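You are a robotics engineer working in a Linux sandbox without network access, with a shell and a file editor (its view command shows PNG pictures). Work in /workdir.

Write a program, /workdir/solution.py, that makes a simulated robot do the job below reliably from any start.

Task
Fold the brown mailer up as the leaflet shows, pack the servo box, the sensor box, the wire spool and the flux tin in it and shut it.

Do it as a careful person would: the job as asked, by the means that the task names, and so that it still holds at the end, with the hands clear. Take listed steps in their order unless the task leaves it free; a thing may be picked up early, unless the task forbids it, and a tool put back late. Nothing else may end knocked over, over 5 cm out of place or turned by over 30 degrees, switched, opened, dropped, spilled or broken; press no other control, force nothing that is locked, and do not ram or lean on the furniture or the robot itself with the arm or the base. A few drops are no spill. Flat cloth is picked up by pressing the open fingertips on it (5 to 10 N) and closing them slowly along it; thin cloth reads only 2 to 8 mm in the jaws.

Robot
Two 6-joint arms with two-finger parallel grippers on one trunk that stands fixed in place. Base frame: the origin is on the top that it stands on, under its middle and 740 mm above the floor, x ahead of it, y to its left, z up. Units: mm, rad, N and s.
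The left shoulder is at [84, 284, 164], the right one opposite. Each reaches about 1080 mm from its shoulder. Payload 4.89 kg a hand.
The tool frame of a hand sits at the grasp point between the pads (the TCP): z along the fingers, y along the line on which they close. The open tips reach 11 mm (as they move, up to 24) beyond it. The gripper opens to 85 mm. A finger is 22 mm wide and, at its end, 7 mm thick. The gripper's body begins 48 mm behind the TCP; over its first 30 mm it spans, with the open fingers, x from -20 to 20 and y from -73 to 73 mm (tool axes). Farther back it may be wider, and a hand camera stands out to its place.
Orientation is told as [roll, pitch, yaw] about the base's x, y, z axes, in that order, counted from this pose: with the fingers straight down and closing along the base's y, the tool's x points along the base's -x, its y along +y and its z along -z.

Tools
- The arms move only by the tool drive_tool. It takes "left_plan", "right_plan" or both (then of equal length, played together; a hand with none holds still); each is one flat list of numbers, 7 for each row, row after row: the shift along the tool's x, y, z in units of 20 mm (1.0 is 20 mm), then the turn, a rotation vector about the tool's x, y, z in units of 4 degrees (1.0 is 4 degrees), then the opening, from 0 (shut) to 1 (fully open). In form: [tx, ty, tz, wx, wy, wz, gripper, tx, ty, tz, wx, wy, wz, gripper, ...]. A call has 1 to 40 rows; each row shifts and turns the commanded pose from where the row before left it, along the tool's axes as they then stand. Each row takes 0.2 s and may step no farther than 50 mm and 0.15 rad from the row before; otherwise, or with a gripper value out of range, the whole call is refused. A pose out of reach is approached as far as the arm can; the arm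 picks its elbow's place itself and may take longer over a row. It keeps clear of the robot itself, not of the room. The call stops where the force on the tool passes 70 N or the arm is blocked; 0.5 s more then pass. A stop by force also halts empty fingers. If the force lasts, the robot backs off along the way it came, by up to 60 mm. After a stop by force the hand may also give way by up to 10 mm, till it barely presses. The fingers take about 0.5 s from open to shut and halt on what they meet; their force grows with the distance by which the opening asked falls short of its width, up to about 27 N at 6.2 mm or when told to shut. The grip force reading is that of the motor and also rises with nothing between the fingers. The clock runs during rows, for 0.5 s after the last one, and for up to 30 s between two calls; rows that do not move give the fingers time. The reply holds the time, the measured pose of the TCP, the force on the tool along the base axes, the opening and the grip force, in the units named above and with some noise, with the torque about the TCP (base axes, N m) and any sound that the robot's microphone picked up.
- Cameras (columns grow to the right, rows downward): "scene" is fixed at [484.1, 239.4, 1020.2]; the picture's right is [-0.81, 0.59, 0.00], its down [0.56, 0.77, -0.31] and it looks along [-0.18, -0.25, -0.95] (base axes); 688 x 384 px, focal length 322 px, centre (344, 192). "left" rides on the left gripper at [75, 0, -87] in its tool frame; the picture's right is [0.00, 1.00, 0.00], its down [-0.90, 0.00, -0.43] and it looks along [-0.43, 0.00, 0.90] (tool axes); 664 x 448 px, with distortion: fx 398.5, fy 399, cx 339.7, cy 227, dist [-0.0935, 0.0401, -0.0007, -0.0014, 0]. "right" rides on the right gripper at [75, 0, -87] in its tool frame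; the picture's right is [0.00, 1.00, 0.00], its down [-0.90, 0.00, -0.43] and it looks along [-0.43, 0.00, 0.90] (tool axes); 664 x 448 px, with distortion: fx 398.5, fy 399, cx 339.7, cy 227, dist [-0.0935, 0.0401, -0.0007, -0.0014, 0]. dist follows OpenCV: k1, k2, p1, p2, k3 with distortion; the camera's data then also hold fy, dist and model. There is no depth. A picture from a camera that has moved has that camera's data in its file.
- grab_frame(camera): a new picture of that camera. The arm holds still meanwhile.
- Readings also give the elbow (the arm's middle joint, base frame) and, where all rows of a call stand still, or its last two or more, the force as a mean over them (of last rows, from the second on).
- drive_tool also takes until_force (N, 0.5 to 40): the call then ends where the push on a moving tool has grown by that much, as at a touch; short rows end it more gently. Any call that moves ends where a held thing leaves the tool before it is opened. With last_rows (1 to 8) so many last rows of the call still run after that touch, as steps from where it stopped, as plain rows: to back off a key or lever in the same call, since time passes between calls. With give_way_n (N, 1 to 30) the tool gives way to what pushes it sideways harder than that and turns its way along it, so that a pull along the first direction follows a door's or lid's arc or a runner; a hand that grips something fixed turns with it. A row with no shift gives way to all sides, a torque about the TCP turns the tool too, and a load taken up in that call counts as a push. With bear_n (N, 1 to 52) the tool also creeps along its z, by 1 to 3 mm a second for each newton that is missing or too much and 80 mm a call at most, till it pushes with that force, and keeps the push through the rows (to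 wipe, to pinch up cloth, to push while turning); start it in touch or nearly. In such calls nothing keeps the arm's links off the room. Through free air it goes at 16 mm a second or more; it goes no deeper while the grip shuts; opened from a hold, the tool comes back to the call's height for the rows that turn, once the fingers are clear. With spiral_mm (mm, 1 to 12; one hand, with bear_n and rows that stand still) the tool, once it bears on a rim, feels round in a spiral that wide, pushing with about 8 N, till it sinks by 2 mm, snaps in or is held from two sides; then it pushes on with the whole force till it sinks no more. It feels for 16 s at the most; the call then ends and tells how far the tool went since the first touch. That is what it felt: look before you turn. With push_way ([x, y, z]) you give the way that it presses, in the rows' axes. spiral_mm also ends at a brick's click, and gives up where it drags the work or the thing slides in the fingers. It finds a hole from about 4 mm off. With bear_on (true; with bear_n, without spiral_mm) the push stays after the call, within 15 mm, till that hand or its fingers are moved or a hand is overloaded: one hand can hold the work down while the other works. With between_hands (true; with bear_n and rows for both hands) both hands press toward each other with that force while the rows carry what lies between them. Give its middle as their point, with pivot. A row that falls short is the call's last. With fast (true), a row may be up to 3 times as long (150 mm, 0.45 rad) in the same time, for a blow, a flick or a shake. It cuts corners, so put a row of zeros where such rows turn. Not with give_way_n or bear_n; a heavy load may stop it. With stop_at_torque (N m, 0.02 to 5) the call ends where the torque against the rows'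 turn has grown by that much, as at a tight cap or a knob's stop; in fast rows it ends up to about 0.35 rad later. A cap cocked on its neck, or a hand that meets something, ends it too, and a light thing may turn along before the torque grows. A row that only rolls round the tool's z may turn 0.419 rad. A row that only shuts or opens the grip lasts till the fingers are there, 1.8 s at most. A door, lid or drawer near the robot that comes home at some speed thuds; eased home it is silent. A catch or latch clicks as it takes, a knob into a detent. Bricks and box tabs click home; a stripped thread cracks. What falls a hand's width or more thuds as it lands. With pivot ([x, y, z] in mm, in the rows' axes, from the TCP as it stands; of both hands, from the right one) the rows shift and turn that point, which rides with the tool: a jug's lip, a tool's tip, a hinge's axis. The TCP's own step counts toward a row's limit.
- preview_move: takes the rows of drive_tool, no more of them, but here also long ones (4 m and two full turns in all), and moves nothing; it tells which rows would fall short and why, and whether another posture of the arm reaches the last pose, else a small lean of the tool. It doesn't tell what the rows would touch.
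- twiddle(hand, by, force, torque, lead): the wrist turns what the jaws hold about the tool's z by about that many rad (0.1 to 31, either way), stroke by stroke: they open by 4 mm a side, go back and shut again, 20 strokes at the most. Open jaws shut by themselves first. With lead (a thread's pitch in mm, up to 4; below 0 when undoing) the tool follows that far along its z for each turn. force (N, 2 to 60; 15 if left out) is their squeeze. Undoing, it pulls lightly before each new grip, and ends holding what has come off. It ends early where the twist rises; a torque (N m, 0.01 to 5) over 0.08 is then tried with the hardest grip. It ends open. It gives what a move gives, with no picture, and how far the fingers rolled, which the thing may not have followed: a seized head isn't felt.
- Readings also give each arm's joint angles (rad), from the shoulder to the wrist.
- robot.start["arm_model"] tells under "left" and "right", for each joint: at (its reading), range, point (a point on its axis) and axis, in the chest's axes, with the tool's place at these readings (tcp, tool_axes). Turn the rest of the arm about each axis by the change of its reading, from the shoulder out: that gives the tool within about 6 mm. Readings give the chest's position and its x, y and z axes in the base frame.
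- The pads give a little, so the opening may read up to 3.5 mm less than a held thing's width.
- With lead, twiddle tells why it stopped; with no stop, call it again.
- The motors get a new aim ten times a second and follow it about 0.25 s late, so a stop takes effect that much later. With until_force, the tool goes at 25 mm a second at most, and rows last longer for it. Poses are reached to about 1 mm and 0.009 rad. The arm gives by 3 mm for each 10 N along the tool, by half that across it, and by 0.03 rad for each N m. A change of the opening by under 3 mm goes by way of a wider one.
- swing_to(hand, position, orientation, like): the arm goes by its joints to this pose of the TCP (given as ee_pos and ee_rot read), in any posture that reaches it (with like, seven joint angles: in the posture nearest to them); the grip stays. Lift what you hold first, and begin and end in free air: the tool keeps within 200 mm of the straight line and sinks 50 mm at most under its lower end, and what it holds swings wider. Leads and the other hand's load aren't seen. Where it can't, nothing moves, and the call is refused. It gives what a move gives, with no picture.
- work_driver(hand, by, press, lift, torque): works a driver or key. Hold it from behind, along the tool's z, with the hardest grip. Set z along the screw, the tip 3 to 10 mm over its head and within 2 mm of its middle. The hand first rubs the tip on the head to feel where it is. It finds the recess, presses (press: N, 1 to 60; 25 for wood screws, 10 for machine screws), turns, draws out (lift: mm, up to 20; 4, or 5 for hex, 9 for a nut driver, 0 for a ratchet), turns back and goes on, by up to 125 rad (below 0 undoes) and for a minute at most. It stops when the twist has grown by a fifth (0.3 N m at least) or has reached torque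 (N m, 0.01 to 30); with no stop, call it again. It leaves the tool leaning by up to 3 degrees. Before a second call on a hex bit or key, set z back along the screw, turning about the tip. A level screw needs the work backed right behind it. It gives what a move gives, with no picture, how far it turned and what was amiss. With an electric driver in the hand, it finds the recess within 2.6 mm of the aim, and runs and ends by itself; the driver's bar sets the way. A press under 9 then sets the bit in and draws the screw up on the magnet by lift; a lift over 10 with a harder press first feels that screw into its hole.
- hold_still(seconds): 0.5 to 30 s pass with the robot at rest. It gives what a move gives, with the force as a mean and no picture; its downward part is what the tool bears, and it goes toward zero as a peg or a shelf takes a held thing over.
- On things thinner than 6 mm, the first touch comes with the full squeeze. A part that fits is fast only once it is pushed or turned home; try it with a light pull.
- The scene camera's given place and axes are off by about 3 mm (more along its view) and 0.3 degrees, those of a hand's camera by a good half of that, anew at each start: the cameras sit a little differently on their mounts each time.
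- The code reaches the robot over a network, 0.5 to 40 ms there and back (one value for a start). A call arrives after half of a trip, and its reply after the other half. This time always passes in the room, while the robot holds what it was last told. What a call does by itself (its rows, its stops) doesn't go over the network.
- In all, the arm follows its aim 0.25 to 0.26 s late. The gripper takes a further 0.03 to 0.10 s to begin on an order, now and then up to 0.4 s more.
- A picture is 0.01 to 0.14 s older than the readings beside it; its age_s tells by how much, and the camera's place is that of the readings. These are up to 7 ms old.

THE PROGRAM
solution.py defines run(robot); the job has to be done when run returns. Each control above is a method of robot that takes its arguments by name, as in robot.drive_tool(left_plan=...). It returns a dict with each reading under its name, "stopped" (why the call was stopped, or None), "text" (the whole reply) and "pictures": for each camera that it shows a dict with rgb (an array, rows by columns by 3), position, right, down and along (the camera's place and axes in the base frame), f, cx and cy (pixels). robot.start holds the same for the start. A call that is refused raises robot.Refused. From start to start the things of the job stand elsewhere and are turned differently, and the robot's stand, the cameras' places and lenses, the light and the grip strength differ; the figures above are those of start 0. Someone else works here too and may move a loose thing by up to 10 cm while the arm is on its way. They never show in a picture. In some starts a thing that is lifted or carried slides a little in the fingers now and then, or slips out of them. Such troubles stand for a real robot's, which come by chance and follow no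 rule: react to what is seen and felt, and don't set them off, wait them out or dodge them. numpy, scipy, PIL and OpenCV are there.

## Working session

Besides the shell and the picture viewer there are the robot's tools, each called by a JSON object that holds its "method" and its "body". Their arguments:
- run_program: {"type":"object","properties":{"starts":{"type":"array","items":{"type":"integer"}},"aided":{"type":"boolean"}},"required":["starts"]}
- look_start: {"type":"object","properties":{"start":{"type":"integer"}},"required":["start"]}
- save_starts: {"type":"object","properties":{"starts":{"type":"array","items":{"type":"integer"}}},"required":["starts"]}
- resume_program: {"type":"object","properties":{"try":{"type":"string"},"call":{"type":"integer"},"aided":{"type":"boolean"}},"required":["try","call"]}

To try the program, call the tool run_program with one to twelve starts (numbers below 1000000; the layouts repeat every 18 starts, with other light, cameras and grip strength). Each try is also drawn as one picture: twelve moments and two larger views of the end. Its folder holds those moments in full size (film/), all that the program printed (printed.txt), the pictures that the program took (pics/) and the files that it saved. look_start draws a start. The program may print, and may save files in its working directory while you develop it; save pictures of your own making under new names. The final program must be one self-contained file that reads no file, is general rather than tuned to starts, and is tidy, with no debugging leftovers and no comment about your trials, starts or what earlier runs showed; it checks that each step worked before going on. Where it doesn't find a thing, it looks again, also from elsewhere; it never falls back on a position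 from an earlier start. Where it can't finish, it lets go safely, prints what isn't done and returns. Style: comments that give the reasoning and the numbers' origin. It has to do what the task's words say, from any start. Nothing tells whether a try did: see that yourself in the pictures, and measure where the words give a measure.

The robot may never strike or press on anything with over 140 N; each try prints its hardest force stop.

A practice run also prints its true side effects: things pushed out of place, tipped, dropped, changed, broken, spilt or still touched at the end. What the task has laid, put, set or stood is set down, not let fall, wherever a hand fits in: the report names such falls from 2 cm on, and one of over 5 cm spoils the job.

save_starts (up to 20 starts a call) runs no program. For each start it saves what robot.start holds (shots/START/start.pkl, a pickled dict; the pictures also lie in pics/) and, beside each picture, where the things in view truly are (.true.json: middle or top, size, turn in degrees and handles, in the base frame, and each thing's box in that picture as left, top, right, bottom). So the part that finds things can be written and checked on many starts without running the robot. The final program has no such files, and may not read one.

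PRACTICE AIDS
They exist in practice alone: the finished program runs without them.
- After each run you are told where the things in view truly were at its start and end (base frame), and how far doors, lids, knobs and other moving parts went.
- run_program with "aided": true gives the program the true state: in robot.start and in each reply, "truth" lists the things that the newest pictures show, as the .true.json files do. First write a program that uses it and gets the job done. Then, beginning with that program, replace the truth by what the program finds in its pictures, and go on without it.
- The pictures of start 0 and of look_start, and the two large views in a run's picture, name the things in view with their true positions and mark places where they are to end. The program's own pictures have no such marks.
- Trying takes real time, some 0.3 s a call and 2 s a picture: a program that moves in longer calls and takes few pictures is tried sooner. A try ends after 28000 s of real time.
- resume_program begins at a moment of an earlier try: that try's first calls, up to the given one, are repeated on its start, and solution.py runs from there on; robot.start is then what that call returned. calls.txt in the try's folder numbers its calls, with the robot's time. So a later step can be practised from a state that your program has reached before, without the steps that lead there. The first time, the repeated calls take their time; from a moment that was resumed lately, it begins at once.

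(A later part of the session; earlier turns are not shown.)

```bash
cd /workdir && cat src/10_math.py src/20_arm.py src/30_mailer.py
```

```text
import functools
import itertools

import cv2
import numpy as np
from scipy import ndimage
from scipy.sparse import csr_matrix
from scipy.sparse.csgraph import dijkstra
from scipy.spatial.transform import Rotation

# Units: mm, N, s; angles of hinges and tool leans in degrees, all others in rad.
EX, EY, EZ = np.eye(3)
HANDS = ("left", "right")
OTHER = {"left": "right", "right": "left"}
TOOL_DOWN = np.diag([-1.0, 1.0, -1.0])  # the tool's axes at roll = pitch = yaw = 0


class Trouble(Exception):
    """A step cannot be done, or did not work."""


def unit(v):
    v = np.asarray(v, float)
    return v / np.linalg.norm(v, axis=-1, keepdims=True)


def length(v):
    return np.sqrt(np.einsum("...i,...i", v, v))


def turn(axis, degrees):
    return Rotation.from_rotvec(np.asarray(axis, float) * np.radians(degrees)).as_matrix()


def heading(degrees):
    return np.array([np.cos(np.radians(degrees)), np.sin(np.radians(degrees)), 0.0])


def wrap(degrees, period=360.0):
    return (degrees + period / 2) % period - period / 2


def tool_axes(camera_side, lean=0.0, lean_side=0.0):
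    """Axes of a tool that points down with its camera toward one heading, and whose
    wrist is then leant by so many degrees toward another."""
    x = heading(camera_side)
    upright = np.column_stack([x, np.cross(-EZ, x), -EZ])
    return turn(np.cross(EZ, heading(lean_side)), lean) @ upright


# ---------------------------------------------------------------------------- the arms
# Link lengths and joint ranges are those of robot.start["arm_model"]. The left arm is
# the right one's mirror image, so the formulas are written for the right one.
ARM_BASE = np.array([60.0, -420.0, 164.0])
UPPER_ARM, FOREARM, SIDE_STEP, WRIST_STEP, WRIST_TO_TCP = 425.0, 392.0, 134.0, 100.0, 242.0
JOINT_RANGE = np.array([[-2.967, 2.967], [-1.658, 1.954], [0.035, 2.862],
                        [-1.151, 4.764], [-2.967, 2.967], [-3.054, 3.054]])
MIRROR = {"right": np.ones(3), "left": np.array([1.0, -1.0, 1.0])}
FULL_OPENING, FOOT_RADIUS = 85.0, 75.0


def _arm_plane(q1):
    zero = np.zeros_like(q1)
    return (np.stack([np.cos(q1), np.sin(q1), zero], -1),
            np.stack([-np.sin(q1), np.cos(q1), zero], -1))


def _dot(a, b):
    return np.einsum("...i,...i", a, b)


def inverse_kinematics(hand, p, R):
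    """Joint angles (elbow up) for arrays of TCP poses, and the slack that is left to the
    nearest joint stop or stretched posture (rad; below 0 if the pose is out of reach)."""
    m = MIRROR[hand]
    x, z = R[..., 0] * m, R[..., 2] * m
    w = p * m - WRIST_TO_TCP * z - ARM_BASE
    radius = np.hypot(w[..., 0], w[..., 1])
    q1 = np.arctan2(w[..., 1], w[..., 0]) - np.arcsin(SIDE_STEP / np.maximum(radius, 140))
    out, side = _arm_plane(q1)
    q5 = np.arccos(np.clip(_dot(z, side), -1, 1))
    pitch = np.arctan2(-_dot(z, out), -z[..., 2])
    step = out * np.cos(pitch)[..., None] - EZ * np.sin(pitch)[..., None]
    q6 = np.arctan2(_dot(x, np.cross(step, z)), -_dot(x, step))
    a, b = _dot(w - WRIST_STEP * step, out), (w - WRIST_STEP * step)[..., 2]
    cos3 = (a * a + b * b - UPPER_ARM ** 2 - FOREARM ** 2) / (2 * UPPER_ARM * FOREARM)
    q3 = np.arccos(np.clip(cos3, -1, 1))
    q2 = np.arctan2(a, b) - np.arctan2(FOREARM * np.sin(q3), UPPER_ARM + FOREARM * np.cos(q3))
    q = np.stack([q1, q2, q3, q2 + q3 - pitch, q5, q6], -1)
    return q, np.minimum(joint_slack(q), (radius - 175) / 100)


def joint_slack(q):
    stops = np.minimum(q - JOINT_RANGE[:, 0], JOINT_RANGE[:, 1] - q).min(-1) - 0.06
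    # With a straight elbow or wrist small tool steps need fast joints.
    singular = np.minimum(q[..., 2] - 0.4, 1.2 - np.abs(q[..., 4] - np.pi / 2))
    return np.minimum(stops, singular)


# The links are wrapped in balls: (link, place along it from 0 to 1, radius).
LINK_BALLS = ([("foot", t, 72) for t in (0.15, 0.55, 1)] + [("shoulder", t, 64) for t in (0.5, 1.1)]
              + [("upper", t, 52) for t in np.linspace(0.15, 0.85, 6)]
              + [("elbow", t, 60) for t in (-0.1, 0.45, 0.9)]
              + [("fore", t, 42) for t in np.linspace(0.15, 0.87, 7)]
              + [("wrist1", t, 45) for t in (-0.12, 0.45, 1)]
              + [("wrist2", t, 45) for t in (-0.25, 0.4, 1)]
              + [("flange", t, 44) for t in (-0.15, 0.5)])
LINK_RADII = np.array([r for _, _, r in LINK_BALLS], float)
LINK_NAMES = np.array([name for name, _, _ in LINK_BALLS])
LINK_ENDS = {"foot": (0, 1), "shoulder": (1, 2), "upper": (2, 3), "elbow": (3, 4), "fore": (4, 5),
             "wrist1": (5, 6), "wrist2": (6, 7), "flange": (7, 8)}
LINK_WEIGHTS = np.array([(1 - t) * np.eye(9)[LINK_ENDS[name][0]] + t * np.eye(9)[LINK_ENDS[name][1]]
                         for name, t, _ in LINK_BALLS])
LOW_LINKS = np.isin(LINK_NAMES, ("foot", "shoulder", "upper"))
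FIXED_LINKS = LINK_NAMES == "foot"
WRIST_LINKS = np.isin(LINK_NAMES, ("wrist1", "wrist2", "flange"))


def forward_kinematics(hand, q):
    """TCP position, tool axes and the centres of the link balls for arrays of joint angles."""
    q1, q2, q3, q4, q5, q6 = (q[..., i, None] for i in range(6))
    out, side = _arm_plane(q[..., 0])
    pitch = q2 + q3 - q4
    step = out * np.cos(pitch) - EZ * np.sin(pitch)
    z = side * np.cos(q5) - (out * np.sin(pitch) + EZ * np.cos(pitch)) * np.sin(q5)
    x = np.cross(step, z) * np.sin(q6) - step * np.cos(q6)
    base = ARM_BASE + 0 * out
    shoulder = base + 138 * side
    upper_end = shoulder + UPPER_ARM * (out * np.sin(q2) + EZ * np.cos(q2))
    elbow = upper_end - 131 * side
    wrist1 = elbow + FOREARM * (out * np.sin(q2 + q3) + EZ * np.cos(q2 + q3))
    wrist2 = wrist1 + 127 * side
    wrist3 = wrist2 + WRIST_STEP * step
    balls = LINK_WEIGHTS @ np.stack([base * [1, 1, 0], base, shoulder, upper_end, elbow, wrist1, wrist2, wrist3,
                                     wrist3 + 100 * z], -2)
    m = MIRROR[hand]
    x, z, p = x * m, z * m, (wrist3 + WRIST_TO_TCP * z) * m
    return p, np.stack([x, np.cross(z, x), z], -1), balls * m


def tip_reach(opening):
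    """How far the fingertips stand beyond the TCP: they swing on links 57 mm long, from
    11 mm when open to 24 mm when shut."""
    return 10.9 + (np.sqrt(57.15 ** 2 - (opening / 2 - 4.9) ** 2) - 43.04) * 0.942


PAD_BALLS = 12  # the first balls of the gripper are its pads, which are meant to touch things


@functools.lru_cache(64)
def gripper_balls(opening):
    """Centres (tool axes) and radii of balls that wrap the gripper and its camera."""
    y, e = opening / 2, tip_reach(opening)
    swing = 0.8 * (1 - opening / FULL_OPENING)
    knuckle = np.array([0, 30.6 + 31.5 * np.cos(swing), -84 + 28 * np.sin(swing), 14])
    heel = np.array([0, y + 24, e - 58, 13])
    finger = [(x, y + dy, e - back, r) for dy, back, r in ((3, 4.5, 4.5), (7, 15, 7), (7, 30, 8))
              for x in (r - 11, 11 - r)]
    finger += [(0, y + 15, e - 47, 13.5), heel, (heel + knuckle) / 2, knuckle]
    finger += [(x, (y + 21) / 2, (e - 122) / 2, 12) for x in (-8, 8)] + [(0, 22, -84, 20)]
    balls = [(x, s * across, z, r) for x, across, z, r in finger for s in (-1, 1)]
    balls += [(0, 0, -68, 18), (0, 0, -120, 41), (0, 0, -160, 42), (-40, 0, -92, 21), (-40, 0, -112, 21),
              (80, 0, -92, 23), (52, 0, -112, 15)]
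    balls = np.array(balls, float)
    return balls[:, :3], balls[:, 3]


@functools.lru_cache(64)
def rough_gripper_balls(opening):
    """A few bigger balls, for first siftings."""
    y = opening / 2
    balls = np.array([(0, s * across, z, r) for s in (-1, 1) for across, z, r in ((y + 5, -8, 13), (y / 2 + 32, -58, 20))]
                     + [(0, 0, -115, 43), (0, 0, -160, 42), (-38, 0, -102, 23), (80, 0, -92, 23)], float)
    return balls[:, :3], balls[:, 3]


def place_gripper(p, R, opening, rough=False):
    centres, radii = (rough_gripper_balls if rough else gripper_balls)(opening)
    return p[..., None, :] + centres @ np.swapaxes(R, -1, -2), radii


def ball_gap(a, ra, b, rb):
    """Least gap between two sets of balls (their leading dimensions broadcast)."""
    squares = _dot(a, a)[..., :, None] + _dot(b, b)[..., None, :] - 2 * a @ np.swapaxes(b, -1, -2)
    return (np.sqrt(np.maximum(squares, 0)) - ra[:, None] - rb).min((-1, -2))


# ---------------------------------------------------------------------------- the mailer
class Slab:
    """A convex outline in the x-y plane of a frame, so thick to either side."""

    def __init__(self, origin, axes, outline, half):
        self.origin, self.axes, self.half = np.asarray(origin, float), axes, half
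        self.outline = np.asarray(outline, float)
        edges = np.roll(self.outline, -1, 0) - self.outline
        normals = unit(edges[:, ::-1] * [1, -1])
        if normals[0] @ (self.outline[0] - self.outline.mean(0)) < 0:
            normals = -normals
        self.normals, self.offsets = normals, _dot(normals, self.outline)

    def at(self, x, y, z=0.0):
        return self.origin + self.axes @ [x, y, z]

    def corners(self, z=0.0):
        return self.origin + self.outline @ self.axes[:, :2].T + z * self.axes[:, 2]

    def distance(self, points):
        local = (points - self.origin) @ self.axes
        beside = (local[..., :2] @ self.normals.T - self.offsets).max(-1)
        above = np.abs(local[..., 2]) - self.half
        return np.hypot(np.maximum(beside, 0), np.maximum(above, 0)) + np.minimum(np.maximum(beside, above), 0)


def rectangle(x0, x1, y0, y1):
    return [(x0, y0), (x1, y0), (x1, y1), (x0, y1)]


def slab_gap(slabs, centres, radii):
    gap = np.full(centres.shape[:-2], 1e3)
    for slab in slabs:
        gap = np.minimum(gap, (slab.distance(centres) - radii).min(-1))
    return gap


# The blank, as measured in the hand cameras' pictures. Its frame has the origin under the
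# middle of the floor panel, x along the long side and y toward the lid.
CARD = 3.0
WALL_Y, SIDE_X, EAR_X, WING_X = 56.4, 93.2, 90.0, 82.0
WALL_HEIGHT = 58.1
LID_Y, TUCK_Y, TUCK_END = 114.4, 224.1, 277.0
TOP_X, INNER_X, INNER_END = 151.3, 158.2, 214.0
DOUBLE_WALL_X = SIDE_X - (INNER_X - TOP_X) / 2
SIDES = (1, -1)


def _panels():
    """name: (parent, a point of its crease, the way it points from there, outline)."""
    tuck = [(78, TUCK_Y), (78, 255), (75, 266), (67, 274), (56, TUCK_END)]
    panels = {
        "floor": (None, (0, 0), (0, 1), rectangle(-SIDE_X, SIDE_X, -WALL_Y, WALL_Y)),
        "front": ("floor", (0, -WALL_Y), (0, -1), rectangle(-EAR_X, EAR_X, -WALL_Y - WALL_HEIGHT, -WALL_Y)),
        "back": ("floor", (0, WALL_Y), (0, 1), rectangle(-EAR_X, EAR_X, WALL_Y, LID_Y)),
        "lid": ("back", (0, LID_Y), (0, 1), rectangle(-83, 83, LID_Y, TUCK_Y)),
        "tuck": ("lid", (0, TUCK_Y), (0, 1), tuck + [(-x, y) for x, y in tuck[::-1]]),
    }
    ear = np.array([(EAR_X, 60), (141.5, 60), (141.5, 97), (117, 111), (EAR_X, 112)])
    wing = np.array([(WING_X, 116), (100, 123), (110, 131), (120, 143), (132, 165), (132, 202), (WING_X, 219)])
    inner = np.array([(INNER_X, -54), (INNER_END, -51), (INNER_END, 51), (INNER_X, 54)])
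    for s in SIDES:
        flip = np.array([s, 1])
        panels["front ear", s] = ("front", (s * EAR_X, -86), (s, 0), ear * flip * [1, -1])
        panels["back ear", s] = ("back", (s * EAR_X, 86), (s, 0), ear * flip)
        panels["wing", s] = ("lid", (s * WING_X, 180), (s, 0), wing * flip)
        panels["outer", s] = ("floor", (s * SIDE_X, 0), (s, 0), rectangle(SIDE_X, TOP_X, -58, 58) * flip)
        panels["top", s] = (("outer", s), (s * TOP_X, 0), (s, 0), rectangle(TOP_X, INNER_X, -54, 54) * flip)
        panels["inner", s] = (("top", s), (s * INNER_X, 0), (s, 0), inner * flip)
    return panels


PANELS = _panels()
FLAT = {name: 0.0 for name in PANELS}


def fold_up(folds, origin=np.zeros(3), axes=np.eye(3)):
    """The panels as slabs for these crease angles. Each slab keeps the flat blank's x and y
    as its own coordinates, and its z points out of the card's inner face."""
    slabs = {}
    for name, (parent, crease, way, outline) in PANELS.items():
        if parent is None:
            slabs[name] = Slab(origin + axes[:, 2] * CARD / 2, axes, outline, CARD / 2)
        else:
            R = slabs[parent].axes @ turn((way[1], -way[0], 0), folds[name])
            slabs[name] = Slab(slabs[parent].at(*crease) - R @ [*crease, 0], R, outline, CARD / 2)
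    return slabs


def rim_points(folds):
    """Points along the outlines of all panels, in the mailer's frame."""
    points = []
    for slab in fold_up(folds).values():
        corners = slab.corners()
        for a, b in zip(corners, np.roll(corners, -1, 0)):
            points += list(np.linspace(a, b, int(length(b - a) / 40) + 1, endpoint=False))
    return np.array(points)


def placed(places, points):
    """Points of the mailer's frame in the base frame, for an array of places (x, y, yaw)."""
    axes = Rotation.from_rotvec(np.radians(places[:, 2:]) * EZ).as_matrix()
    return places[:, None] * [1, 1, 0] + points @ np.swapaxes(axes, 1, 2), axes


class Mailer:
    """Where the mailer stands on the table, and how far each crease is folded."""

    def __init__(self, x, y, yaw, folds=FLAT):
        self.origin, self.yaw, self.folds = np.array([x, y, 0.0]), wrap(yaw), dict(folds)
        self.place, self.axes = np.array([x, y, self.yaw]), turn(EZ, yaw)

    def moved(self, x, y, yaw):
        return Mailer(x, y, yaw, self.folds)

    def folded(self, changes):
        return Mailer(*self.origin[:2], self.yaw, {**self.folds, **changes})

    def slabs(self):
        return fold_up(self.folds, self.origin, self.axes)

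    def to_base(self, p, R):
        return self.origin + p @ self.axes.T, self.axes @ R

    def from_base(self, p):
        return (p - self.origin) @ self.axes
```

```bash
cd /workdir && cat src/40_plan.py src/50_robot.py
```

```text
# ---------------------------------------------------------------------------- keeping clear
# Gaps to be kept (mm). The robot stops an arm short of its own parts, so these need more
# room than the contact alone would.
ROOM_GAP, CARD_GAP, SELF_GAP, HANDS_GAP = 15.0, 3.0, 25.0, 14.0

# The camera mast between the arms: a foot and a bracket (balls), and a pole that leans backward.
MAST_FOOT = np.array([(0, 0, 20, 54), (0, 0, 60, 40), (-60, 0, 95, 32), (-20, 0, 95, 32), (25, 0, 95, 32)], float)
POLE_START, POLE_WAY, POLE_RADIUS = np.array([-12.0, 0, 110]), unit([-0.245, 0, 1]), 22.0


def mast_gap(centres, radii):
    offset = centres - POLE_START
    pole = length(offset - np.maximum(offset @ POLE_WAY, 0)[..., None] * POLE_WAY) - POLE_RADIUS - radii
    return np.minimum(pole.min(-1), ball_gap(centres, radii, MAST_FOOT[:, :3], MAST_FOOT[:, 3]))


class Room:
    """The table top, the walls, and the things that stand on the table, all as slabs."""

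    def __init__(self, table, walls, things):
        self.table, self.walls, self.things = table, walls, things

    def on_table(self, points):
        """How far points lie inside the table's edges."""
        return (self.table.offsets - ((points - self.table.origin) @ self.table.axes[:, :2]) @ self.table.normals.T).min(-1)

    def card_slack(self, points):
        """By how much arrays of the mailer's rim points keep more than the due gap to what stands about.
        Flat card passes under the mast's foot."""
        radii = np.full(points.shape[-2], ROOM_GAP * 0.8)
        raised = points.reshape(-1, len(radii), 3)[0, :, 2] > 2 * CARD
        feet = np.hypot(points[..., 0] - ARM_BASE[0], np.abs(points[..., 1]) + ARM_BASE[1]) - FOOT_RADIUS - radii
        slack = np.minimum(slab_gap(self.walls + self.things, points, radii), feet.min(-1))
        return np.minimum(slack, mast_gap(points[..., raised, :], radii[raised])) if raised.any() else slack

    def arm_slack(self, hand, q, opening, rough=False):
        """By how much arrays of postures keep more than the due gaps to the room and to the
        arm's own links (mm); also their balls, those of the gripper first."""
        p, R, links = forward_kinematics(hand, q)
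        grip, grip_radii = place_gripper(p, R, opening, rough)
        balls, radii = np.concatenate([grip, links], -2), np.r_[grip_radii, LINK_RADII]
        none = np.zeros(len(grip_radii), bool)
        moving, low, far = ~np.r_[none, FIXED_LINKS], np.r_[none, LOW_LINKS], np.r_[~none, WRIST_LINKS]
        moving_balls, moving_radii = balls[..., moving, :], radii[moving]
        slack = np.minimum.reduce([
            slab_gap(self.walls, moving_balls, moving_radii) - ROOM_GAP,
            slab_gap(self.things, moving_balls, moving_radii) - ROOM_GAP / 2,
            (moving_balls[..., 2] - moving_radii)[..., 4 if rough else PAD_BALLS:].min(-1) - CARD_GAP,
            mast_gap(moving_balls, moving_radii) - ROOM_GAP,
            ball_gap(balls[..., far, :], radii[far], balls[..., low, :], radii[low]) - SELF_GAP,
            100 * joint_slack(q)])
        return slack, balls, radii

    def pose_slack(self, hand, p, R, opening, rough=False):
        q, reach = inverse_kinematics(hand, p, R)
        slack, balls, radii = self.arm_slack(hand, q, opening, rough)
        return np.minimum(slack, 100 * reach), q, balls, radii


# Roughly how far (mm) the outermost part moves when each joint turns by 1 rad.
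JOINT_SWEEP = np.array([700.0, 750, 550, 300, 260, 110])


def joint_line(a, b, spacing):
    steps = int(np.ceil(length((b - a) * JOINT_SWEEP) / spacing)) + 1
    return a + np.linspace(0, 1, steps + 1)[:, None] * (b - a)


def find_path(hand, start, goal, slack_of):
    """Postures from start to goal, joined by straight lines in joint space, along which
    slack_of stays positive; None if there are none. A lazy road map: the shortest chain of
    random stopovers is tried, and its blocked legs are struck out."""
    ends = np.array([start, goal])
    end_slack = np.minimum(slack_of(ends) - 1, 0)

    def clear(a, b):
        line = joint_line(a, b, 14)
        # An end that is in a tight spot may be left or entered as long as it gets no tighter.
        near = length((line[:, None] - ends) * JOINT_SWEEP) < 150
        return bool(np.all(slack_of(line) >= (near * end_slack).min(1)))

    if clear(start, goal):
        return [start, goal]
    rng = np.random.default_rng(0)
    for count, spread in ((120, 1.0), (300, 2.0)):
        p, R, _ = forward_kinematics(hand, start + rng.uniform(-0.3, 1.3, (count, 1)).clip(0, 1) * (goal - start))
        p = p + rng.normal(size=(count, 3)) * 60 * spread + EZ * rng.uniform(0, 200, (count, 1))
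        R = Rotation.from_rotvec(rng.normal(size=(count, 3)) * 0.15 * spread).as_matrix() @ R
        q, reach = inverse_kinematics(hand, p, R)
        nodes = np.vstack([ends, q[(reach > 0) & (slack_of(q) > 5)]])
        cost = length((nodes[:, None] - nodes) * JOINT_SWEEP) + 60
        tried = set()
        for _ in range(250):
            before = dijkstra(cost, indices=1, return_predecessors=True)[1]
            if before[0] < 0:
                break
            chain = [0]
            while chain[-1] != 1:
                chain.append(before[chain[-1]])
            for i, j in zip(chain, chain[1:]):
                if (i, j) not in tried and not clear(nodes[i], nodes[j]):
                    cost[i, j] = cost[j, i] = 0
                    break
                tried.add((i, j))
            else:
                return list(nodes[chain])
    return None


# ---------------------------------------------------------------------------- driving
class Arms:
    """The robot's controls in terms of poses in the base frame.

    drive_tool's rows step on from the pose last commanded, not from the measured one, so
    that pose is kept here; its distance from the measured one is what loads a contact."""

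    def __init__(self, robot):
        self.robot, self.reply = robot, robot.start
        self.aim = {hand: self.pose(hand) for hand in HANDS}
        self.opening = {hand: min(self.width(hand), FULL_OPENING) for hand in HANDS}

    def pose(self, hand):
        R = Rotation.from_euler("xyz", self.reply[hand + "_ee_rot"]).as_matrix() @ TOOL_DOWN
        return np.array(self.reply[hand + "_ee_pos"], float), R

    def joints(self, hand):
        return np.delete(self.reply[hand + "_joint angles"], 2)  # the third of the seven is a dummy

    def width(self, hand):
        return self.reply[hand + "_gripper_width"]

    def force(self, hand):
        return np.array(self.reply.get(hand + "_mean force", self.reply[hand + "_force"]), float)

    def balls(self, hand):
        p, R, links = forward_kinematics(hand, self.joints(hand))
        grip, radii = place_gripper(p, R, min(self.width(hand), FULL_OPENING))
        return np.vstack([grip, links]), np.r_[radii, LINK_RADII]

    def drive(self, hand, poses, opening=None, step=45.0, rest=0, **options):
        """Go through the poses in straight lines, in rows of at most step mm, then stand
        for so many rows. Returns whether a touch that was asked for ended the move."""
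        if opening is not None:
            self.opening[hand] = float(np.clip(opening, 0, FULL_OPENING))
        grip = self.opening[hand] / FULL_OPENING
        p, R = self.aim[hand]
        rows, aims = [], []
        for q, Q in poses:
            twist = Rotation.from_matrix(R.T @ Q).as_rotvec()
            # Rows may be 50 mm and 0.15 rad long; slow rows also turn slowly.
            count = int(np.ceil(max(length(q - p) / step, length(twist) / min(0.14, 0.03 + step / 100), 1e-6)))
            shift, twist = (q - p) / count, twist / count
            for _ in range(count):
                rows.append([*(R.T @ shift / 20), *(np.degrees(twist) / 4), grip])
                p, R = p + shift, R @ Rotation.from_rotvec(twist).as_matrix()
                aims.append((p, R))
        rows += [[0.0] * 6 + [grip]] * rest
        aims += [(p, R)] * rest
        for first in range(0, len(rows), 40):
            batch = rows[first:first + 40]
            self.reply = self.robot.drive_tool(**{hand + "_plan": [float(x) for row in batch for x in row]}, **options)
            self.aim[hand] = aims[first + len(batch) - 1]
            stopped = self.reply["stopped"]
            if stopped or length(self.pose(hand)[0] - self.aim[hand][0]) > 16:
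                self.aim[hand] = self.pose(hand)
                if stopped and "as much as was asked" in stopped:
                    return True
                raise Trouble(f"the {hand} arm did not get through: {stopped or 'it fell short'}")
        return False

    def shift(self, hand, by, **options):
        p, R = self.aim[hand]
        return self.drive(hand, [(p + by, R)], **options)

    def follow(self, hand, path, opening=None, step=45.0):
        """Drive along a path of postures."""
        poses = []
        for a, b in zip(path, path[1:]):
            p, R, _ = forward_kinematics(hand, joint_line(a, b, 5))
            turned = Rotation.from_matrix(np.swapaxes(R[:-1], 1, 2) @ R[1:]).magnitude()
            rows = np.r_[0, np.cumsum(np.maximum(length(np.diff(p, axis=0)) / (0.88 * step), turned / 0.12))]
            marks = np.searchsorted(rows, np.linspace(0, rows[-1], int(rows[-1]) + 2)[1:] - 1e-9)
            poses += [(p[i], R[i]) for i in marks]
        self.drive(hand, poses, opening, step)

    def wait(self, seconds):
        while seconds >= 0.5:
            self.reply = self.robot.hold_still(seconds=min(seconds, 30.0))
            seconds -= 30.0

    def picture(self, camera):
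        return self.robot.grab_frame(camera=camera)["pictures"][camera]
```

```bash
cd /workdir && cat src/60_moves.py src/65_places.py
```

```text
# ---------------------------------------------------------------------------- moves
TIP = np.array([11.0, 4.7, 23.8])  # half width, half thickness and reach of the shut fingertips


# A crease that is held for some seconds keeps this share of its bend and springs back by the rest.
SET_SHARE = 0.59


class Move:
    """One way for one hand to do a piece of work, as key poses in the mailer's frame. It comes
    in from free air at the first key and is back in free air at the last.

    A key is (position, axes, folds): folds are the crease angles that the mailer has then."""

    def __init__(self, keys, opening=0.0, touches=(), cost=0.0, clamps=False, **details):
        self.p, self.R = np.array([k[0] for k in keys]), np.array([k[1] for k in keys])
        self.folds = [k[2] for k in keys]
        self.openings = np.broadcast_to(opening, len(keys))
        self.opening, self.touches, self.cost, self.clamps = self.openings.max(), touches, cost, clamps
        self.__dict__.update(details)

    def poses(self, mailer):
        return list(zip(*mailer.to_base(self.p, self.R)))


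def card_slack(slabs, p, R, opening, touches=()):
    """By how much a gripper keeps more than its due gap from the card and the table. Its pads
    are left out for the panels that they are meant to touch, and for those that lie flat."""
    balls, radii = place_gripper(p, R, opening)
    raised = {name: slab for name, slab in slabs.items() if slab.corners()[:, 2].max() > CARD}
    free = [slab for name, slab in raised.items() if name not in touches]
    touched = [slab for name, slab in raised.items() if name in touches]
    heights = balls[..., 2] - radii
    return np.minimum.reduce([slab_gap(free, balls, radii) - CARD_GAP,
                              slab_gap(touched, balls[..., PAD_BALLS:, :], radii[PAD_BALLS:]),
                              heights[..., PAD_BALLS:].min(-1) - CARD - CARD_GAP,
                              10 * (heights.min(-1) + 1.5)])


def tip_against(R, point, way):
    """The TCP position at which the shut fingertips, pushing that way, just touch a point."""
    along = R.T[:2] @ way
    corner = R[:, :2] @ (TIP[:2] * np.tanh(4 * along))
    corner += way * (TIP[:2] @ np.abs(along) - corner @ way)
    return point - corner - TIP[2] * R[:, 2]


def flap_tool(outward, lean=0.0, sideways=0.0, spin=0.0):
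    """Tool axes for work on a flap: the flat side of the fingers faces the flap, the wrist
    leans away from it and sideways along its crease."""
    out = heading(outward)
    return turn(np.cross(EZ, out), lean) @ turn(out, sideways) @ tool_axes(outward + spin)


def pushing(folds, slab, way, edge, R, overlap, rides):
    """The key at which the fingers push a panel at the point edge of its free rim, reaching
    past the rim by overlap. If the rim rides on fingers that stand steeper than the panel,
    the overlap is taken along them."""
    rim, inward = slab.at(*edge, -CARD / 2), slab.axes[:, 2]
    along = slab.axes[:, :2] @ way
    if rides and R[:, 2] @ inward < 0:
        across = np.cross(along, inward)
        along = -unit(R[:, 2] - across * (R[:, 2] @ across))
        inward = np.cross(across, along)
    return tip_against(R, rim - overlap * along, inward), R, folds


def backed_off(key, by, folds=None):
    """The key moved by a vector, or by a distance back along the fingers."""
    p, R, own = key
    return p + (by if np.ndim(by) else -by * R[:, 2]), R, folds or own


def pressing(tips, R, opening, cost):
    key = tips - tip_reach(opening) * R[:, 2], R, None
    above = backed_off(key, 8 * EZ)
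    return Move([backed_off(above, 90), backed_off(above, 30), above, key], opening, cost=cost)


def presses(name, xs, ys, opening):
    """Ways to hold the blank by pressing a panel on the table with both fingertips, which are
    spread so that it cannot swivel round them."""
    moves, panel = [], fold_up(FLAT)[name]
    for x, y, side, lean in itertools.product(xs, ys, range(0, 360, 30), (0, 15, -15, 28, -28, 40, -40)):
        R = tool_axes(side, lean, side)
        tips = np.array([x, y, CARD + TIP[0] * abs(np.sin(np.radians(lean)))])
        both = tips[:2] + np.outer(SIDES, R[:2, 1]) * opening / 2
        if (both @ panel.normals.T - panel.offsets).max() < -12:
            moves.append(pressing(tips, R, opening, abs(lean) / 20))
    return moves


def clamps(points, along, opening, leans=(0, 15, 30, -15, -30), aside=np.zeros(3)):
    """Ways to hold the mailer by gripping an upright wall that runs along a heading, with the fingertips
    at one of some points. The hand may come in a little aside, where the wall is leaning that way."""
    moves = []
    for point, camera, lean in itertools.product(points, (0, 180), leans):
        R = tool_axes(along + camera, lean, along)
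        key = point - TIP[2] * R[:, 2], R, None
        near = backed_off(key, aside)
        moves.append(Move([backed_off(near, 100), backed_off(near, 55), backed_off(near, 15), key], opening,
                          cost=abs(lean) / 25, clamps=True))
    return moves


ON_FLOOR = presses("floor", (-54, -27, 0, 27, 54), (-28, 0, 28), 54)
ON_SIDE_FLAPS = [hold for s in SIDES for hold in presses(("inner", s), (s * 185,), (-10, 10), 54)]
ON_LID = presses("lid", (-30, 0, 30), (180, 200), 54)
ON_FRONT = clamps([(x, -WALL_Y, 28) for x in (-50, -28, 28, 50)], 0, 26)
ON_BACK = {s: clamps([(s * 76, WALL_Y, 20)], 0, 44, s * np.array([50, 55, 60]), 7 * EY) for s in SIDES}
ON_DOUBLE_WALL = {s: clamps([(s * DOUBLE_WALL_X, y, 28) for y in (0, -20, 20)], 90, 36) for s in SIDES}


def picks(folds, names, edges, angle, newtons):
    """Ways to start a flap that lies flat: the fingertips press on its rim, toward its crease
    (or pair of creases), and take it up by friction. The lift itself is done by feel."""
    moves, out = [], np.array([*PANELS[names[-1]][2], 0.0])
    outward, raised = np.degrees(np.arctan2(out[1], out[0])), {**folds, **{n: angle / len(names) for n in names}}
    crease = np.mean([PANELS[n][1] for n in names], 0)
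    for edge, sideways, spin in itertools.product(edges, (0, 12, -12, 24, -24), (0, 180)):
        R = flap_tool(outward, 0, sideways, spin)
        low = np.array([0, 0, TIP[1] * abs(np.sin(np.radians(sideways)))]) - TIP[2] * R[:, 2] + TIP[0] * out
        start = np.array([*edge, 0.0]) + low + 6 * out + 6 * EZ, R, folds
        end = fold_up(raised)[names[-1]].at(*edge, -CARD / 2) + low, R, raised
        free = backed_off(end, 28 * out)
        moves.append(Move([backed_off(start, 60 * EZ), start, end, free, backed_off(free, 40 * EZ)], touches=names,
                          cost=abs(sideways) / 12, angle=angle, out=out, radius=(edge - crease) @ out[:2], newtons=newtons))
    return moves


def between(folds, changes, count):
    """So many steps of folds, ending at the changed ones."""
    return [{**folds, **{name: folds[name] + t * (angle - folds[name]) for name, angle in changes.items()}}
            for t in np.arange(1, count + 1) / count]


def sweeps(stages, peak, ways, touches, rides=True, heights=None, leave=16):
    """Moves that push a flap through a list of stages, each (folds, the panel pushed, how far
    from the flap's rim), and pause at the peak one. Each way is (a point of the rim, the
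    tool's axes at the start and at the peak, a cost)."""
    slabs = [fold_up(folds)[name] for folds, name, _ in stages]
    way = PANELS[stages[0][1]][2]
    first_push, last_push = slabs[0].axes[:, 2], slabs[-1].axes[:, 2]
    turned = np.arccos(np.clip([slab.axes[:, 2] @ first_push for slab in slabs], -1, 1))
    turned = np.minimum(np.maximum.accumulate(turned) / min(1.8, 0.6 * turned.max()), 1)
    moves = []
    for edge, first, last, cost in ways:
        twist = Rotation.from_matrix(last @ first.T).as_rotvec()
        tools = Rotation.from_rotvec(turned[:, None] * twist).as_matrix() @ first
        keys = [pushing(folds, slab, way, edge, R, overlap, rides) for (folds, _, overlap), slab, R in zip(stages, slabs, tools)]
        if heights is not None:
            keys = [(p * [1, 1, 0] + EZ * (h + TIP @ np.abs(R[2])), R, folds) for (p, R, folds), h in zip(keys, heights)]
        near = backed_off(keys[0], -16 * unit(first_push * [1, 1, 0] if first_push[2] > 0 else first_push))
        free = backed_off(keys[-1], -leave * last_push)
        moves.append(Move([backed_off(near, 60), near] + keys + [free, backed_off(free, 70)], touches=touches,
                          cost=cost, peak=peak + 2))
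    return moves


def stages_of(name, overlap, folds, changes, count, last_overlap=None):
    overlaps = np.linspace(overlap, overlap if last_overlap is None else last_overlap, count + 1)[1:]
    return [(f, name, o) for f, o in zip(between(folds, changes, count), overlaps)]


# A wall stays upright only after it was bent to 150 degrees. From 135 on its ears meet the side
# flaps and have to bend backward, which takes 11 N; the arm gives by 3 degrees' worth under that.
WALL_OVERBEND, EARS_FOULED = 153.0, -30.0


def overbent(folds, wall):
    return {**folds, wall: WALL_OVERBEND, **{(wall + " ear", s): EARS_FOULED for s in SIDES}}


def sprung_back(folds, before):
    return {name: SET_SHARE * angle if angle != before[name] else angle for name, angle in folds.items()}


def front_pushes(folds):
    """At the end the fingertips slide toward the crease, so that they press nearly straight down."""
    over, peak = {**folds, "front": 130}, overbent(folds, "front")
    there = [(folds, "front", 11)] + stages_of("front", 11, folds, over, 8) + stages_of("front", 11, over, peak, 3, 19)
    back = stages_of("front", 19, peak, sprung_back(peak, folds), 4, 11)
    ways = [((x, -WALL_Y - WALL_HEIGHT), *[flap_tool(-90, lean, sideways, spin)] * 2, abs(sideways) / 12 + abs(lean - 15) / 20)
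            for x, lean, sideways, spin in itertools.product((-50, -30, 30, 50), (0, 15, 30), (0, 20, -20), (0, 180))]
    return sweeps(there + back, len(there) - 1, ways, ["front"])


LID_STOPPED = 82.0  # how steep the lid stands while it leans on the holding hand


def _lid_raised(folds, count, angle):
    """A push on the far end of a chain of panels bends the crease with the longest lever, and the
    others only give a little."""
    loaded = {**folds, "back": folds["back"] + 12, "lid": folds["lid"] + 9, "tuck": folds["tuck"] + 4}
    return [(folds, "tuck", 15), (loaded, "tuck", 15)] + stages_of("tuck", 15, loaded, {**loaded, "back": angle}, count)


def _lid_ways(leans, spins):
    return [((x, TUCK_END), flap_tool(90, lean, sideways, spin), flap_tool(90, last_lean, sideways, spin),
             abs(sideways) / 20 + abs(x) / 40)
            for x, (lean, last_lean), sideways, spin in itertools.product((0, -35, 35), leans, (0, 20, -20), spins)]


def back_raises(folds):
    """The back wall is raised by the lid and the tuck flap on it."""
    there = _lid_raised(folds, 8, 92)
    back = stages_of("tuck", 15, there[-1][0], {**folds, "back": SET_SHARE * 92}, 4)
    return sweeps(there + back, len(there) - 1, _lid_ways(((0, 0), (12, 12), (25, 25)), (0, 180)), ["tuck", "lid"])


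def back_overbends(folds):
    """The fingertips stand the lid up, slide down it and overbend the wall itself. The holding hand
    stops the lid meanwhile, so that it is bent backward and stays out of the way from then on."""
    there = _lid_raised(folds, 3, 84)
    up, slid = there[-1][0], {**folds, "back": 96, "lid": -4}
    over = {**slid, "back": 130, "lid": LID_STOPPED - 130}
    peak = {**overbent(folds, "back"), "lid": LID_STOPPED - WALL_OVERBEND}
    rest = sprung_back(peak, folds)
    eased = {**rest, "back": 120}
    there += ([({**up, "back": 88, "lid": 6}, "lid", 58), ({**slid, "back": 92, "lid": 2}, "lid", 110), (slid, "back", 174)]
              + stages_of("back", 174, slid, over, 3) + stages_of("back", 174, over, peak, 3, 184))
    back = (stages_of("back", 184, peak, eased, 3, 174) + [(eased, "lid", 130)] + stages_of("lid", 70, eased, rest, 3))
    return sweeps(there + back, len(there) - 1, _lid_ways(((25, 38), (38, 38), (25, 46), (38, 46)), (0, 30, -30, 90, -90)),
                  ["tuck", "lid", "back"], leave=50)


def lid_stops(folds):
    """Ways to press on the floor with shut fingers so that the lid meets the hand at about that steepness."""
    holds = []
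    for x, y, camera, lean, side in itertools.product((-40, 0, 40), (-21, -14, -7, 0), range(-150, 0, 30), (15, 22, 30), (-60, -90, -120)):
        R = tool_axes(camera, lean, side)
        holds.append(pressing(np.array([x, y, CARD + TIP[:2] @ np.abs(R[2, :2])]), R, 0.0, lean / 40))
    balls = place_gripper(np.array([h.p[3] for h in holds]), np.array([h.R[3] for h in holds]), 0.0)
    gaps = [slab_gap([slabs[name] for name in ("back", "lid", "tuck")], *balls)
            for slabs in (fold_up({**folds, "back": 150, "lid": steep - 150}) for steep in LID_STOPPED + np.array([-20, -10, 0, 10]))]
    return [hold for hold, gap in zip(holds, np.transpose(gaps)) if gap[:3].min() > 0 > gap[3]]


def ear_pushes(folds, name, angle=150):
    """An ear is pushed low down and with sinking fingertips, or it would pull its wall over backward."""
    s, toward, peak = name[1], np.sign(PANELS[name][1][1]), {**folds, name: angle}
    stages = ([(folds, name, 13)] + stages_of(name, 13, folds, peak, 10)
              + stages_of(name, 13, peak, sprung_back(peak, folds), 3))
    out, inward = (0 if s > 0 else 180), -s * toward
    leans = [(lean, aside) * 2 for lean, aside in ((0, 0), (15, 0), (28, 0), (40, 0), (20, 50), (20, -50))]
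    leans += [(lean, 0, 25, 45) for lean in (0, 20, 35)]
    ways = [((s * 141.5, toward * 74), tool_axes(side, lean, out + inward * aside), tool_axes(side, last_lean, out + inward * last_aside),
             (lean + last_lean) / 60) for (lean, aside, last_lean, last_aside), side in itertools.product(leans, range(0, 360, 30))]
    return sweeps(stages, 10, ways, [name], rides=False, heights=[20] * 7 + list(np.linspace(18, 8, 7)))


def side_rolls(folds, s):
    """The side flap comes up about its innermost crease till it meets the ears, and then rolls over."""
    outer, top, inner = ("outer", s), ("top", s), ("inner", s)
    loaded = {**folds, outer: max(folds[outer], 12) + 2, top: folds[top] + 6, inner: folds[inner] + 5}
    upright = {**loaded, outer: 90}
    rolled = {**upright, top: 50, inner: 86}
    there = ([(loaded, inner, 14)] + stages_of(inner, 14, loaded, upright, 6)
             + stages_of(inner, 14, upright, rolled, 6))
    outward = 0 if s > 0 else 180
    ways = [((s * INNER_END, y), flap_tool(outward, 30, s * sideways, spin), flap_tool(outward, lean, s * sideways, spin),
             abs(sideways) / 12 + abs(y) / 12)
            for y, lean, sideways, spin in itertools.product((0, -12), (0, 15), (0, 12, 24, -12), (0, 180))]
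    return sweeps(there + stages_of(inner, 14, rolled, sprung_back(rolled, folds), 5), len(there) - 1, ways, [inner, top])


def side_pinches(folds, s):
    """One finger of the open hand presses the rolled flap down into the box, the other comes
    down outside; then they squeeze the double wall, which sets its tabs in their slots."""
    outer, top, inner = ("outer", s), ("top", s), ("inner", s)
    pressed = [folds] + between({**folds, "back": 90}, {outer: 90, top: 62, inner: 62}, 5)
    squeezed = between(pressed[-1], {top: 90, inner: 90}, 4)
    pads = [fold_up(f)[inner].at(s * (INNER_END - 15), 0, -CARD / 2)[[0, 2]] * [s, 1] for f in pressed + squeezed]
    outside = [inside + 66 for inside, _ in pads[:6]] + list(SIDE_X + CARD / 2 + np.array([12, 7, 3, 0]))
    moves = []
    for y, sideways, camera in itertools.product((0, -10), (0, 12, 24, -12), (90, -90)):
        R = tool_axes(camera, sideways, -90)
        keys, openings = [], []
        for f, (inside, height), out in zip(pressed + squeezed, pads, outside):
            tips = np.array([s * (inside + out) / 2, y, max(height, 20) + TIP[0] * abs(np.sin(np.radians(sideways)))])
            keys.append((tips - tip_reach(out - inside) * R[:, 2], R, f))
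            openings.append(out - inside)
        keys = [backed_off(keys[0], 60), backed_off(keys[0], 15)] + keys + [keys[-1], backed_off(keys[-1], 70)]
        moves.append(Move(keys, [66, 66] + openings + [30, 30], [outer, top, inner, ("front ear", s), ("back ear", s)],
                          abs(sideways) / 12 + abs(y) / 12))
    return moves


def tilted(p, R, s):
    """A pose that rides along as the mailer is tipped by 8 degrees to lift one side flap off the table."""
    edge, tip = np.array([-s * SIDE_X, 0, 0]), turn(-s * EY, 8)
    return edge + (p - edge) @ tip.T, tip @ R


def usable(holds, stages, leaning=()):
    """The card slack of holds that come in before some stages, stay through them and leave after them."""
    p, R = np.array([h.p for h in holds]), np.array([h.R for h in holds])
    openings, slack = np.array([h.opening for h in holds]), np.full(len(holds), 1e3)
    for folds, key in [(f, 3) for f in stages[::2]] + [(f, k) for f in (stages[-1], stages[0]) for k in (2, 1, 0)]:
        slabs = {name: slab for name, slab in fold_up(folds).items() if key < 3 or name not in leaning}
        for width in np.unique(openings):
            alive = (slack > 0) & (openings == width)
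            slack[alive] = np.minimum(slack[alive], card_slack(slabs, p[alive, key], R[alive, key], width))
    return slack


class Choice:
    """Moves of one kind, with their costs and a few of their keys for a first sifting."""

    def __init__(self, moves, costs, keys):
        self.moves, self.costs, self.opening = moves, costs, max(m.opening for m in moves)
        self.p, self.R = np.array([m.p[keys] for m in moves]), np.array([m.R[keys] for m in moves])

    def sift(self, room, mailer, hand, among):
        """Rough merits (minus infinity where a move is ruled out) and the arm's balls."""
        merit, among = np.full(len(self.moves), -np.inf), np.flatnonzero(among)
        q, reach = inverse_kinematics(hand, *mailer.to_base(self.p[among], self.R[among]))
        among, q = among[reach.min(1) > 0], q[reach.min(1) > 0]
        slack, balls, radii = room.arm_slack(hand, q, self.opening, rough=True)
        merit[among] = comfort(slack.min(1) + 3) - self.costs[among]
        return merit, dict(zip(among, balls)), radii


class Task:
    """The moves of a working hand and, if it needs one, the holds that go with them. Whatever
    does not depend on where the mailer stands is worked out here, once."""

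    def __init__(self, moves, holds=(), leaning=(), tilt=0):
        self.held, self.tilt, self.work, self.holds = bool(holds), tilt, None, None
        self.stages, openings, touches = moves[0].folds, moves[0].openings, moves[0].touches
        p, R = np.array([m.p for m in moves]), np.array([m.R for m in moves])
        slack = np.full(len(moves), 1e3)
        for k, folds in enumerate(self.stages):
            alive = slack > 0
            slack[alive] = np.minimum(slack[alive], card_slack(fold_up(folds), p[alive, k], R[alive, k], openings[k], touches))
        keys = np.unique(np.linspace(0, len(self.stages) - 1, 5).astype(int))
        self.work = self._choice(moves, slack, keys)
        self.rims = np.array([rim_points(folds) for folds in self.stages])
        self.swept = np.vstack(self.rims[keys])
        self.ideal = -self.work.costs.min() if self.work else -np.inf
        if holds and self.work:
            self._match_holds(holds, leaning)

    @staticmethod
    def _choice(moves, slack, keys):
        costs = np.array([m.cost for m in moves]) + np.maximum(5 - slack, 0)
        return Choice([m for m, s in zip(moves, slack) if s > 0], costs[slack > 0], keys) if slack.max() > 0 else None

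    def _match_holds(self, holds, leaning):
        self.holds = self._choice(holds, usable(holds, self.stages, leaning), [3])
        if self.holds:
            holder, radii = place_gripper(self.holds.p[:, 0], self.holds.R[:, 0], self.holds.opening, rough=True)
            worker, own = place_gripper(np.array([m.p[::2] for m in self.work.moves]),
                                        np.array([m.R[::2] for m in self.work.moves]), self.work.opening, rough=True)
            self.pair_slack = np.array([ball_gap(w.reshape(-1, 3), np.tile(own, len(w)), holder, radii)
                                        for w in worker]) - HANDS_GAP + 3
            self.ideal = (comfort(self.pair_slack) - self.work.costs[:, None] - self.holds.costs).max()

    def staff(self, room, mailer, holding=None, hands=HANDS):
        """The best (merit, hand, move, hold) with the mailer standing so, or None. A hand that
        is already holding the mailer is gladly left where it is."""
        if not self.work or (self.held and not self.holds):
            return None
        if room.card_slack(mailer.origin + self.swept @ mailer.axes.T) < -8:
            return None
        options = [option for hand in hands for option in self._options(room, mailer, hand, holding)]
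        options.sort(key=lambda option: -option[0])
        best, checked = None, {}

        def check(hand, move, rims):
            if (hand, move) not in checked:
                p, R = move.p, move.R
                if self.tilt and move.clamps:
                    p, R = (np.concatenate([a, b, a[-1:]]) for a, b in zip((p, R), tilted(p[-1:], R[-1:], self.tilt)))
                slack, q, balls, radii = room.pose_slack(hand, *mailer.to_base(p, R), move.opening)
                links = mailer.from_base(balls[:, -len(LINK_RADII):])
                slack = np.minimum(slack, ball_gap(links, LINK_RADII, rims, np.zeros(rims.shape[-2])))
                unbroken = np.abs(np.diff(q, axis=0)).max() < 2  # no joint may wrap round its stop
                checked[hand, move] = (slack.min() if unbroken else -1), balls, radii
            return checked[hand, move]

        for rough, cost, hand, move, hold in options[:30]:
            if best and rough <= best[0] + 1:
                break
            slack, balls, radii = check(hand, move, self.rims)
            merit = comfort(slack) - cost
            if hold and slack > 0:
                hold_slack, hold_balls, hold_radii = check(OTHER[hand], hold, self.swept)
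                gaps = np.r_[ball_gap(balls, radii, hold_balls[-1], hold_radii), ball_gap(balls[-1], radii, hold_balls, hold_radii)]
                merit += comfort(hold_slack) + comfort(gaps.min() - HANDS_GAP)
            if np.isfinite(merit) and (best is None or merit > best[0]):
                best = float(merit), hand, move, hold
        return best

    def _options(self, room, mailer, hand, holding):
        """The most promising (rough merit, cost, hand, move, hold) for one working hand."""
        work, holds = self.work, self.holds
        merit, work_balls, radii = work.sift(room, mailer, hand, np.ones(len(work.moves), bool))
        if not self.held:
            return [(m, work.costs[i], hand, work.moves[i], None) for i, m in enumerate(merit) if np.isfinite(m)]
        fitting = (self.pair_slack[np.isfinite(merit)] > 0).any(0)
        if not fitting.any():
            return []
        tips = mailer.origin + (holds.p[:, 0] + 20 * holds.R[:, 0, :, 2]) @ mailer.axes.T
        hold_merit, hold_balls, _ = holds.sift(room, mailer, OTHER[hand], fitting & (room.on_table(tips) > 35))
        kept = 2.5 * np.array([holding == (OTHER[hand], h) for h in holds.moves])
        pairs = merit[:, None] + hold_merit + kept + comfort(self.pair_slack)
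        best = np.argsort(-pairs, axis=None)[:200]
        rows, columns = np.unravel_index(best[np.isfinite(pairs.flat[best])], pairs.shape)
        if not len(rows):
            return []
        gaps = ball_gap(np.array([work_balls[i] for i in rows]), radii, np.array([hold_balls[j] for j in columns]), radii).min(1)
        totals = pairs[rows, columns] - comfort(self.pair_slack[rows, columns]) + comfort(gaps - HANDS_GAP + 3)
        return [(total, work.costs[i] + holds.costs[j] - kept[j], hand, work.moves[i], holds.moves[j])
                for total, i, j in zip(totals, rows, columns) if np.isfinite(total)]


def comfort(slack):
    """A merit for slack: none of it rules a way out, more than 15 mm brings nothing more."""
    return np.where(slack > 0, np.minimum(slack - 15, 0) / 3, -np.inf)



# ---------------------------------------------------------------------------- choosing a place
GRID = np.array([25.0, 25.0, 10.0])  # steps in x, y and yaw
SWEEP = np.array([1.0, 1.0, 2.0])  # mm that count for one of each


class Places:
    """The places on a grid round the present one to which the mailer can be slid over the table."""

    def __init__(self, room, mailer, grips, holding=None):
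        turns = range(36) if grips[0].clamps else [0]
        cells = np.array(list(itertools.product(range(-22, 23), range(-22, 23), turns)))
        places = mailer.place + cells * GRID
        rims = rim_points(mailer.folds)
        # From a tight spot the mailer may be taken anywhere that is no tighter.
        least = min(0, room.card_slack(mailer.origin + rims @ mailer.axes.T))
        free = room.on_table(places * [1, 1, 0]) >= min(75, room.on_table(mailer.origin))
        for some in (rims[::12], rims):
            chunks = np.array_split(places[free], free.sum() * len(some) // 20000 + 1)
            free[free] = np.concatenate([room.card_slack(placed(chunk, some)[0]) for chunk in chunks]) >= least - 0.01
        cells, self.places = cells[free], places[free]
        index = np.full((47, 47, 36), -1)
        index[tuple(cells.T)] = np.arange(len(cells))
        self.start = index[0, 0, 0]
        steps = np.array([step for step in itertools.product((-1, 0, 1), repeat=3) if step > (0, 0, 0)])
        neighbours = index[tuple(((cells[:, None] + steps) % index.shape).T)].T
        first, step = np.nonzero(neighbours >= 0)
        second, legs = neighbours[first, step], length(steps * GRID * SWEEP)[step]
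        self.costs, self.ways = np.full(len(cells), np.inf), {}
        for hand, grip in itertools.product(HANDS, grips):
            if self._slack(room, hand, grip, mailer.place[None], slice(None), False)[0].min() < 0:
                continue
            slack, q = self._slack(room, hand, grip, self.places, [0, 3], True)
            slack = slack.min(1)
            slack[self.start] = max(slack[self.start], 1)
            good = (np.minimum(slack[first], slack[second]) > 0) & (np.abs(q[first, 1] - q[second, 1]).max(1) < 1)
            weights = legs * (1 - comfort(np.maximum(slack[second], 1)))
            graph = csr_matrix((weights[good], (first[good], second[good])), (len(cells),) * 2)
            costs, before = dijkstra(graph, False, self.start, return_predecessors=True)
            costs += 100 * grip.cost + (0 if holding == (hand, grip) else 250)
            self.ways.update({i: (hand, grip, before) for i in np.flatnonzero(costs < self.costs)})
            self.costs = np.minimum(self.costs, costs)

    @staticmethod
    def _slack(room, hand, grip, places, keys, rough):
        p, axes = placed(places, grip.p[keys])
        return room.pose_slack(hand, p, axes[:, None] @ grip.R[keys], grip.opening, rough)[:2]

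    def best(self, merit_at, good_enough, tries=150):
        """The (merit, hand, grip, chain of places) that leads to a place of high merit, or None.
        Places are sampled, near ones first, and later more and more around the best so far."""
        rng, best, untried = np.random.default_rng(0), None, np.isfinite(self.costs)
        for attempt in range(4 * tries):
            if not untried.any() or (best and (best[0] > good_enough or attempt > tries)):
                break
            weights = untried / (self.costs + 100) ** 2
            if best and attempt % 2:
                offsets = self.places - self.places[best[1]]
                offsets[:, 2] = wrap(offsets[:, 2])
                weights = untried / (length(offsets * SWEEP) + 20) ** 6
            i = rng.choice(len(weights), p=weights / weights.sum())
            untried[i] = False
            merit = merit_at(self.places[i]) - self.costs[i] / 500
            if np.isfinite(merit) and (best is None or merit > best[0]):
                best = merit, i
        if best is None:
            return None
        hand, grip, before = self.ways[best[1]]
        chain = [best[1]]
        while chain[-1] != self.start:
            chain.append(before[chain[-1]])
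        return best[0], hand, grip, self.places[chain[::-1]]
```

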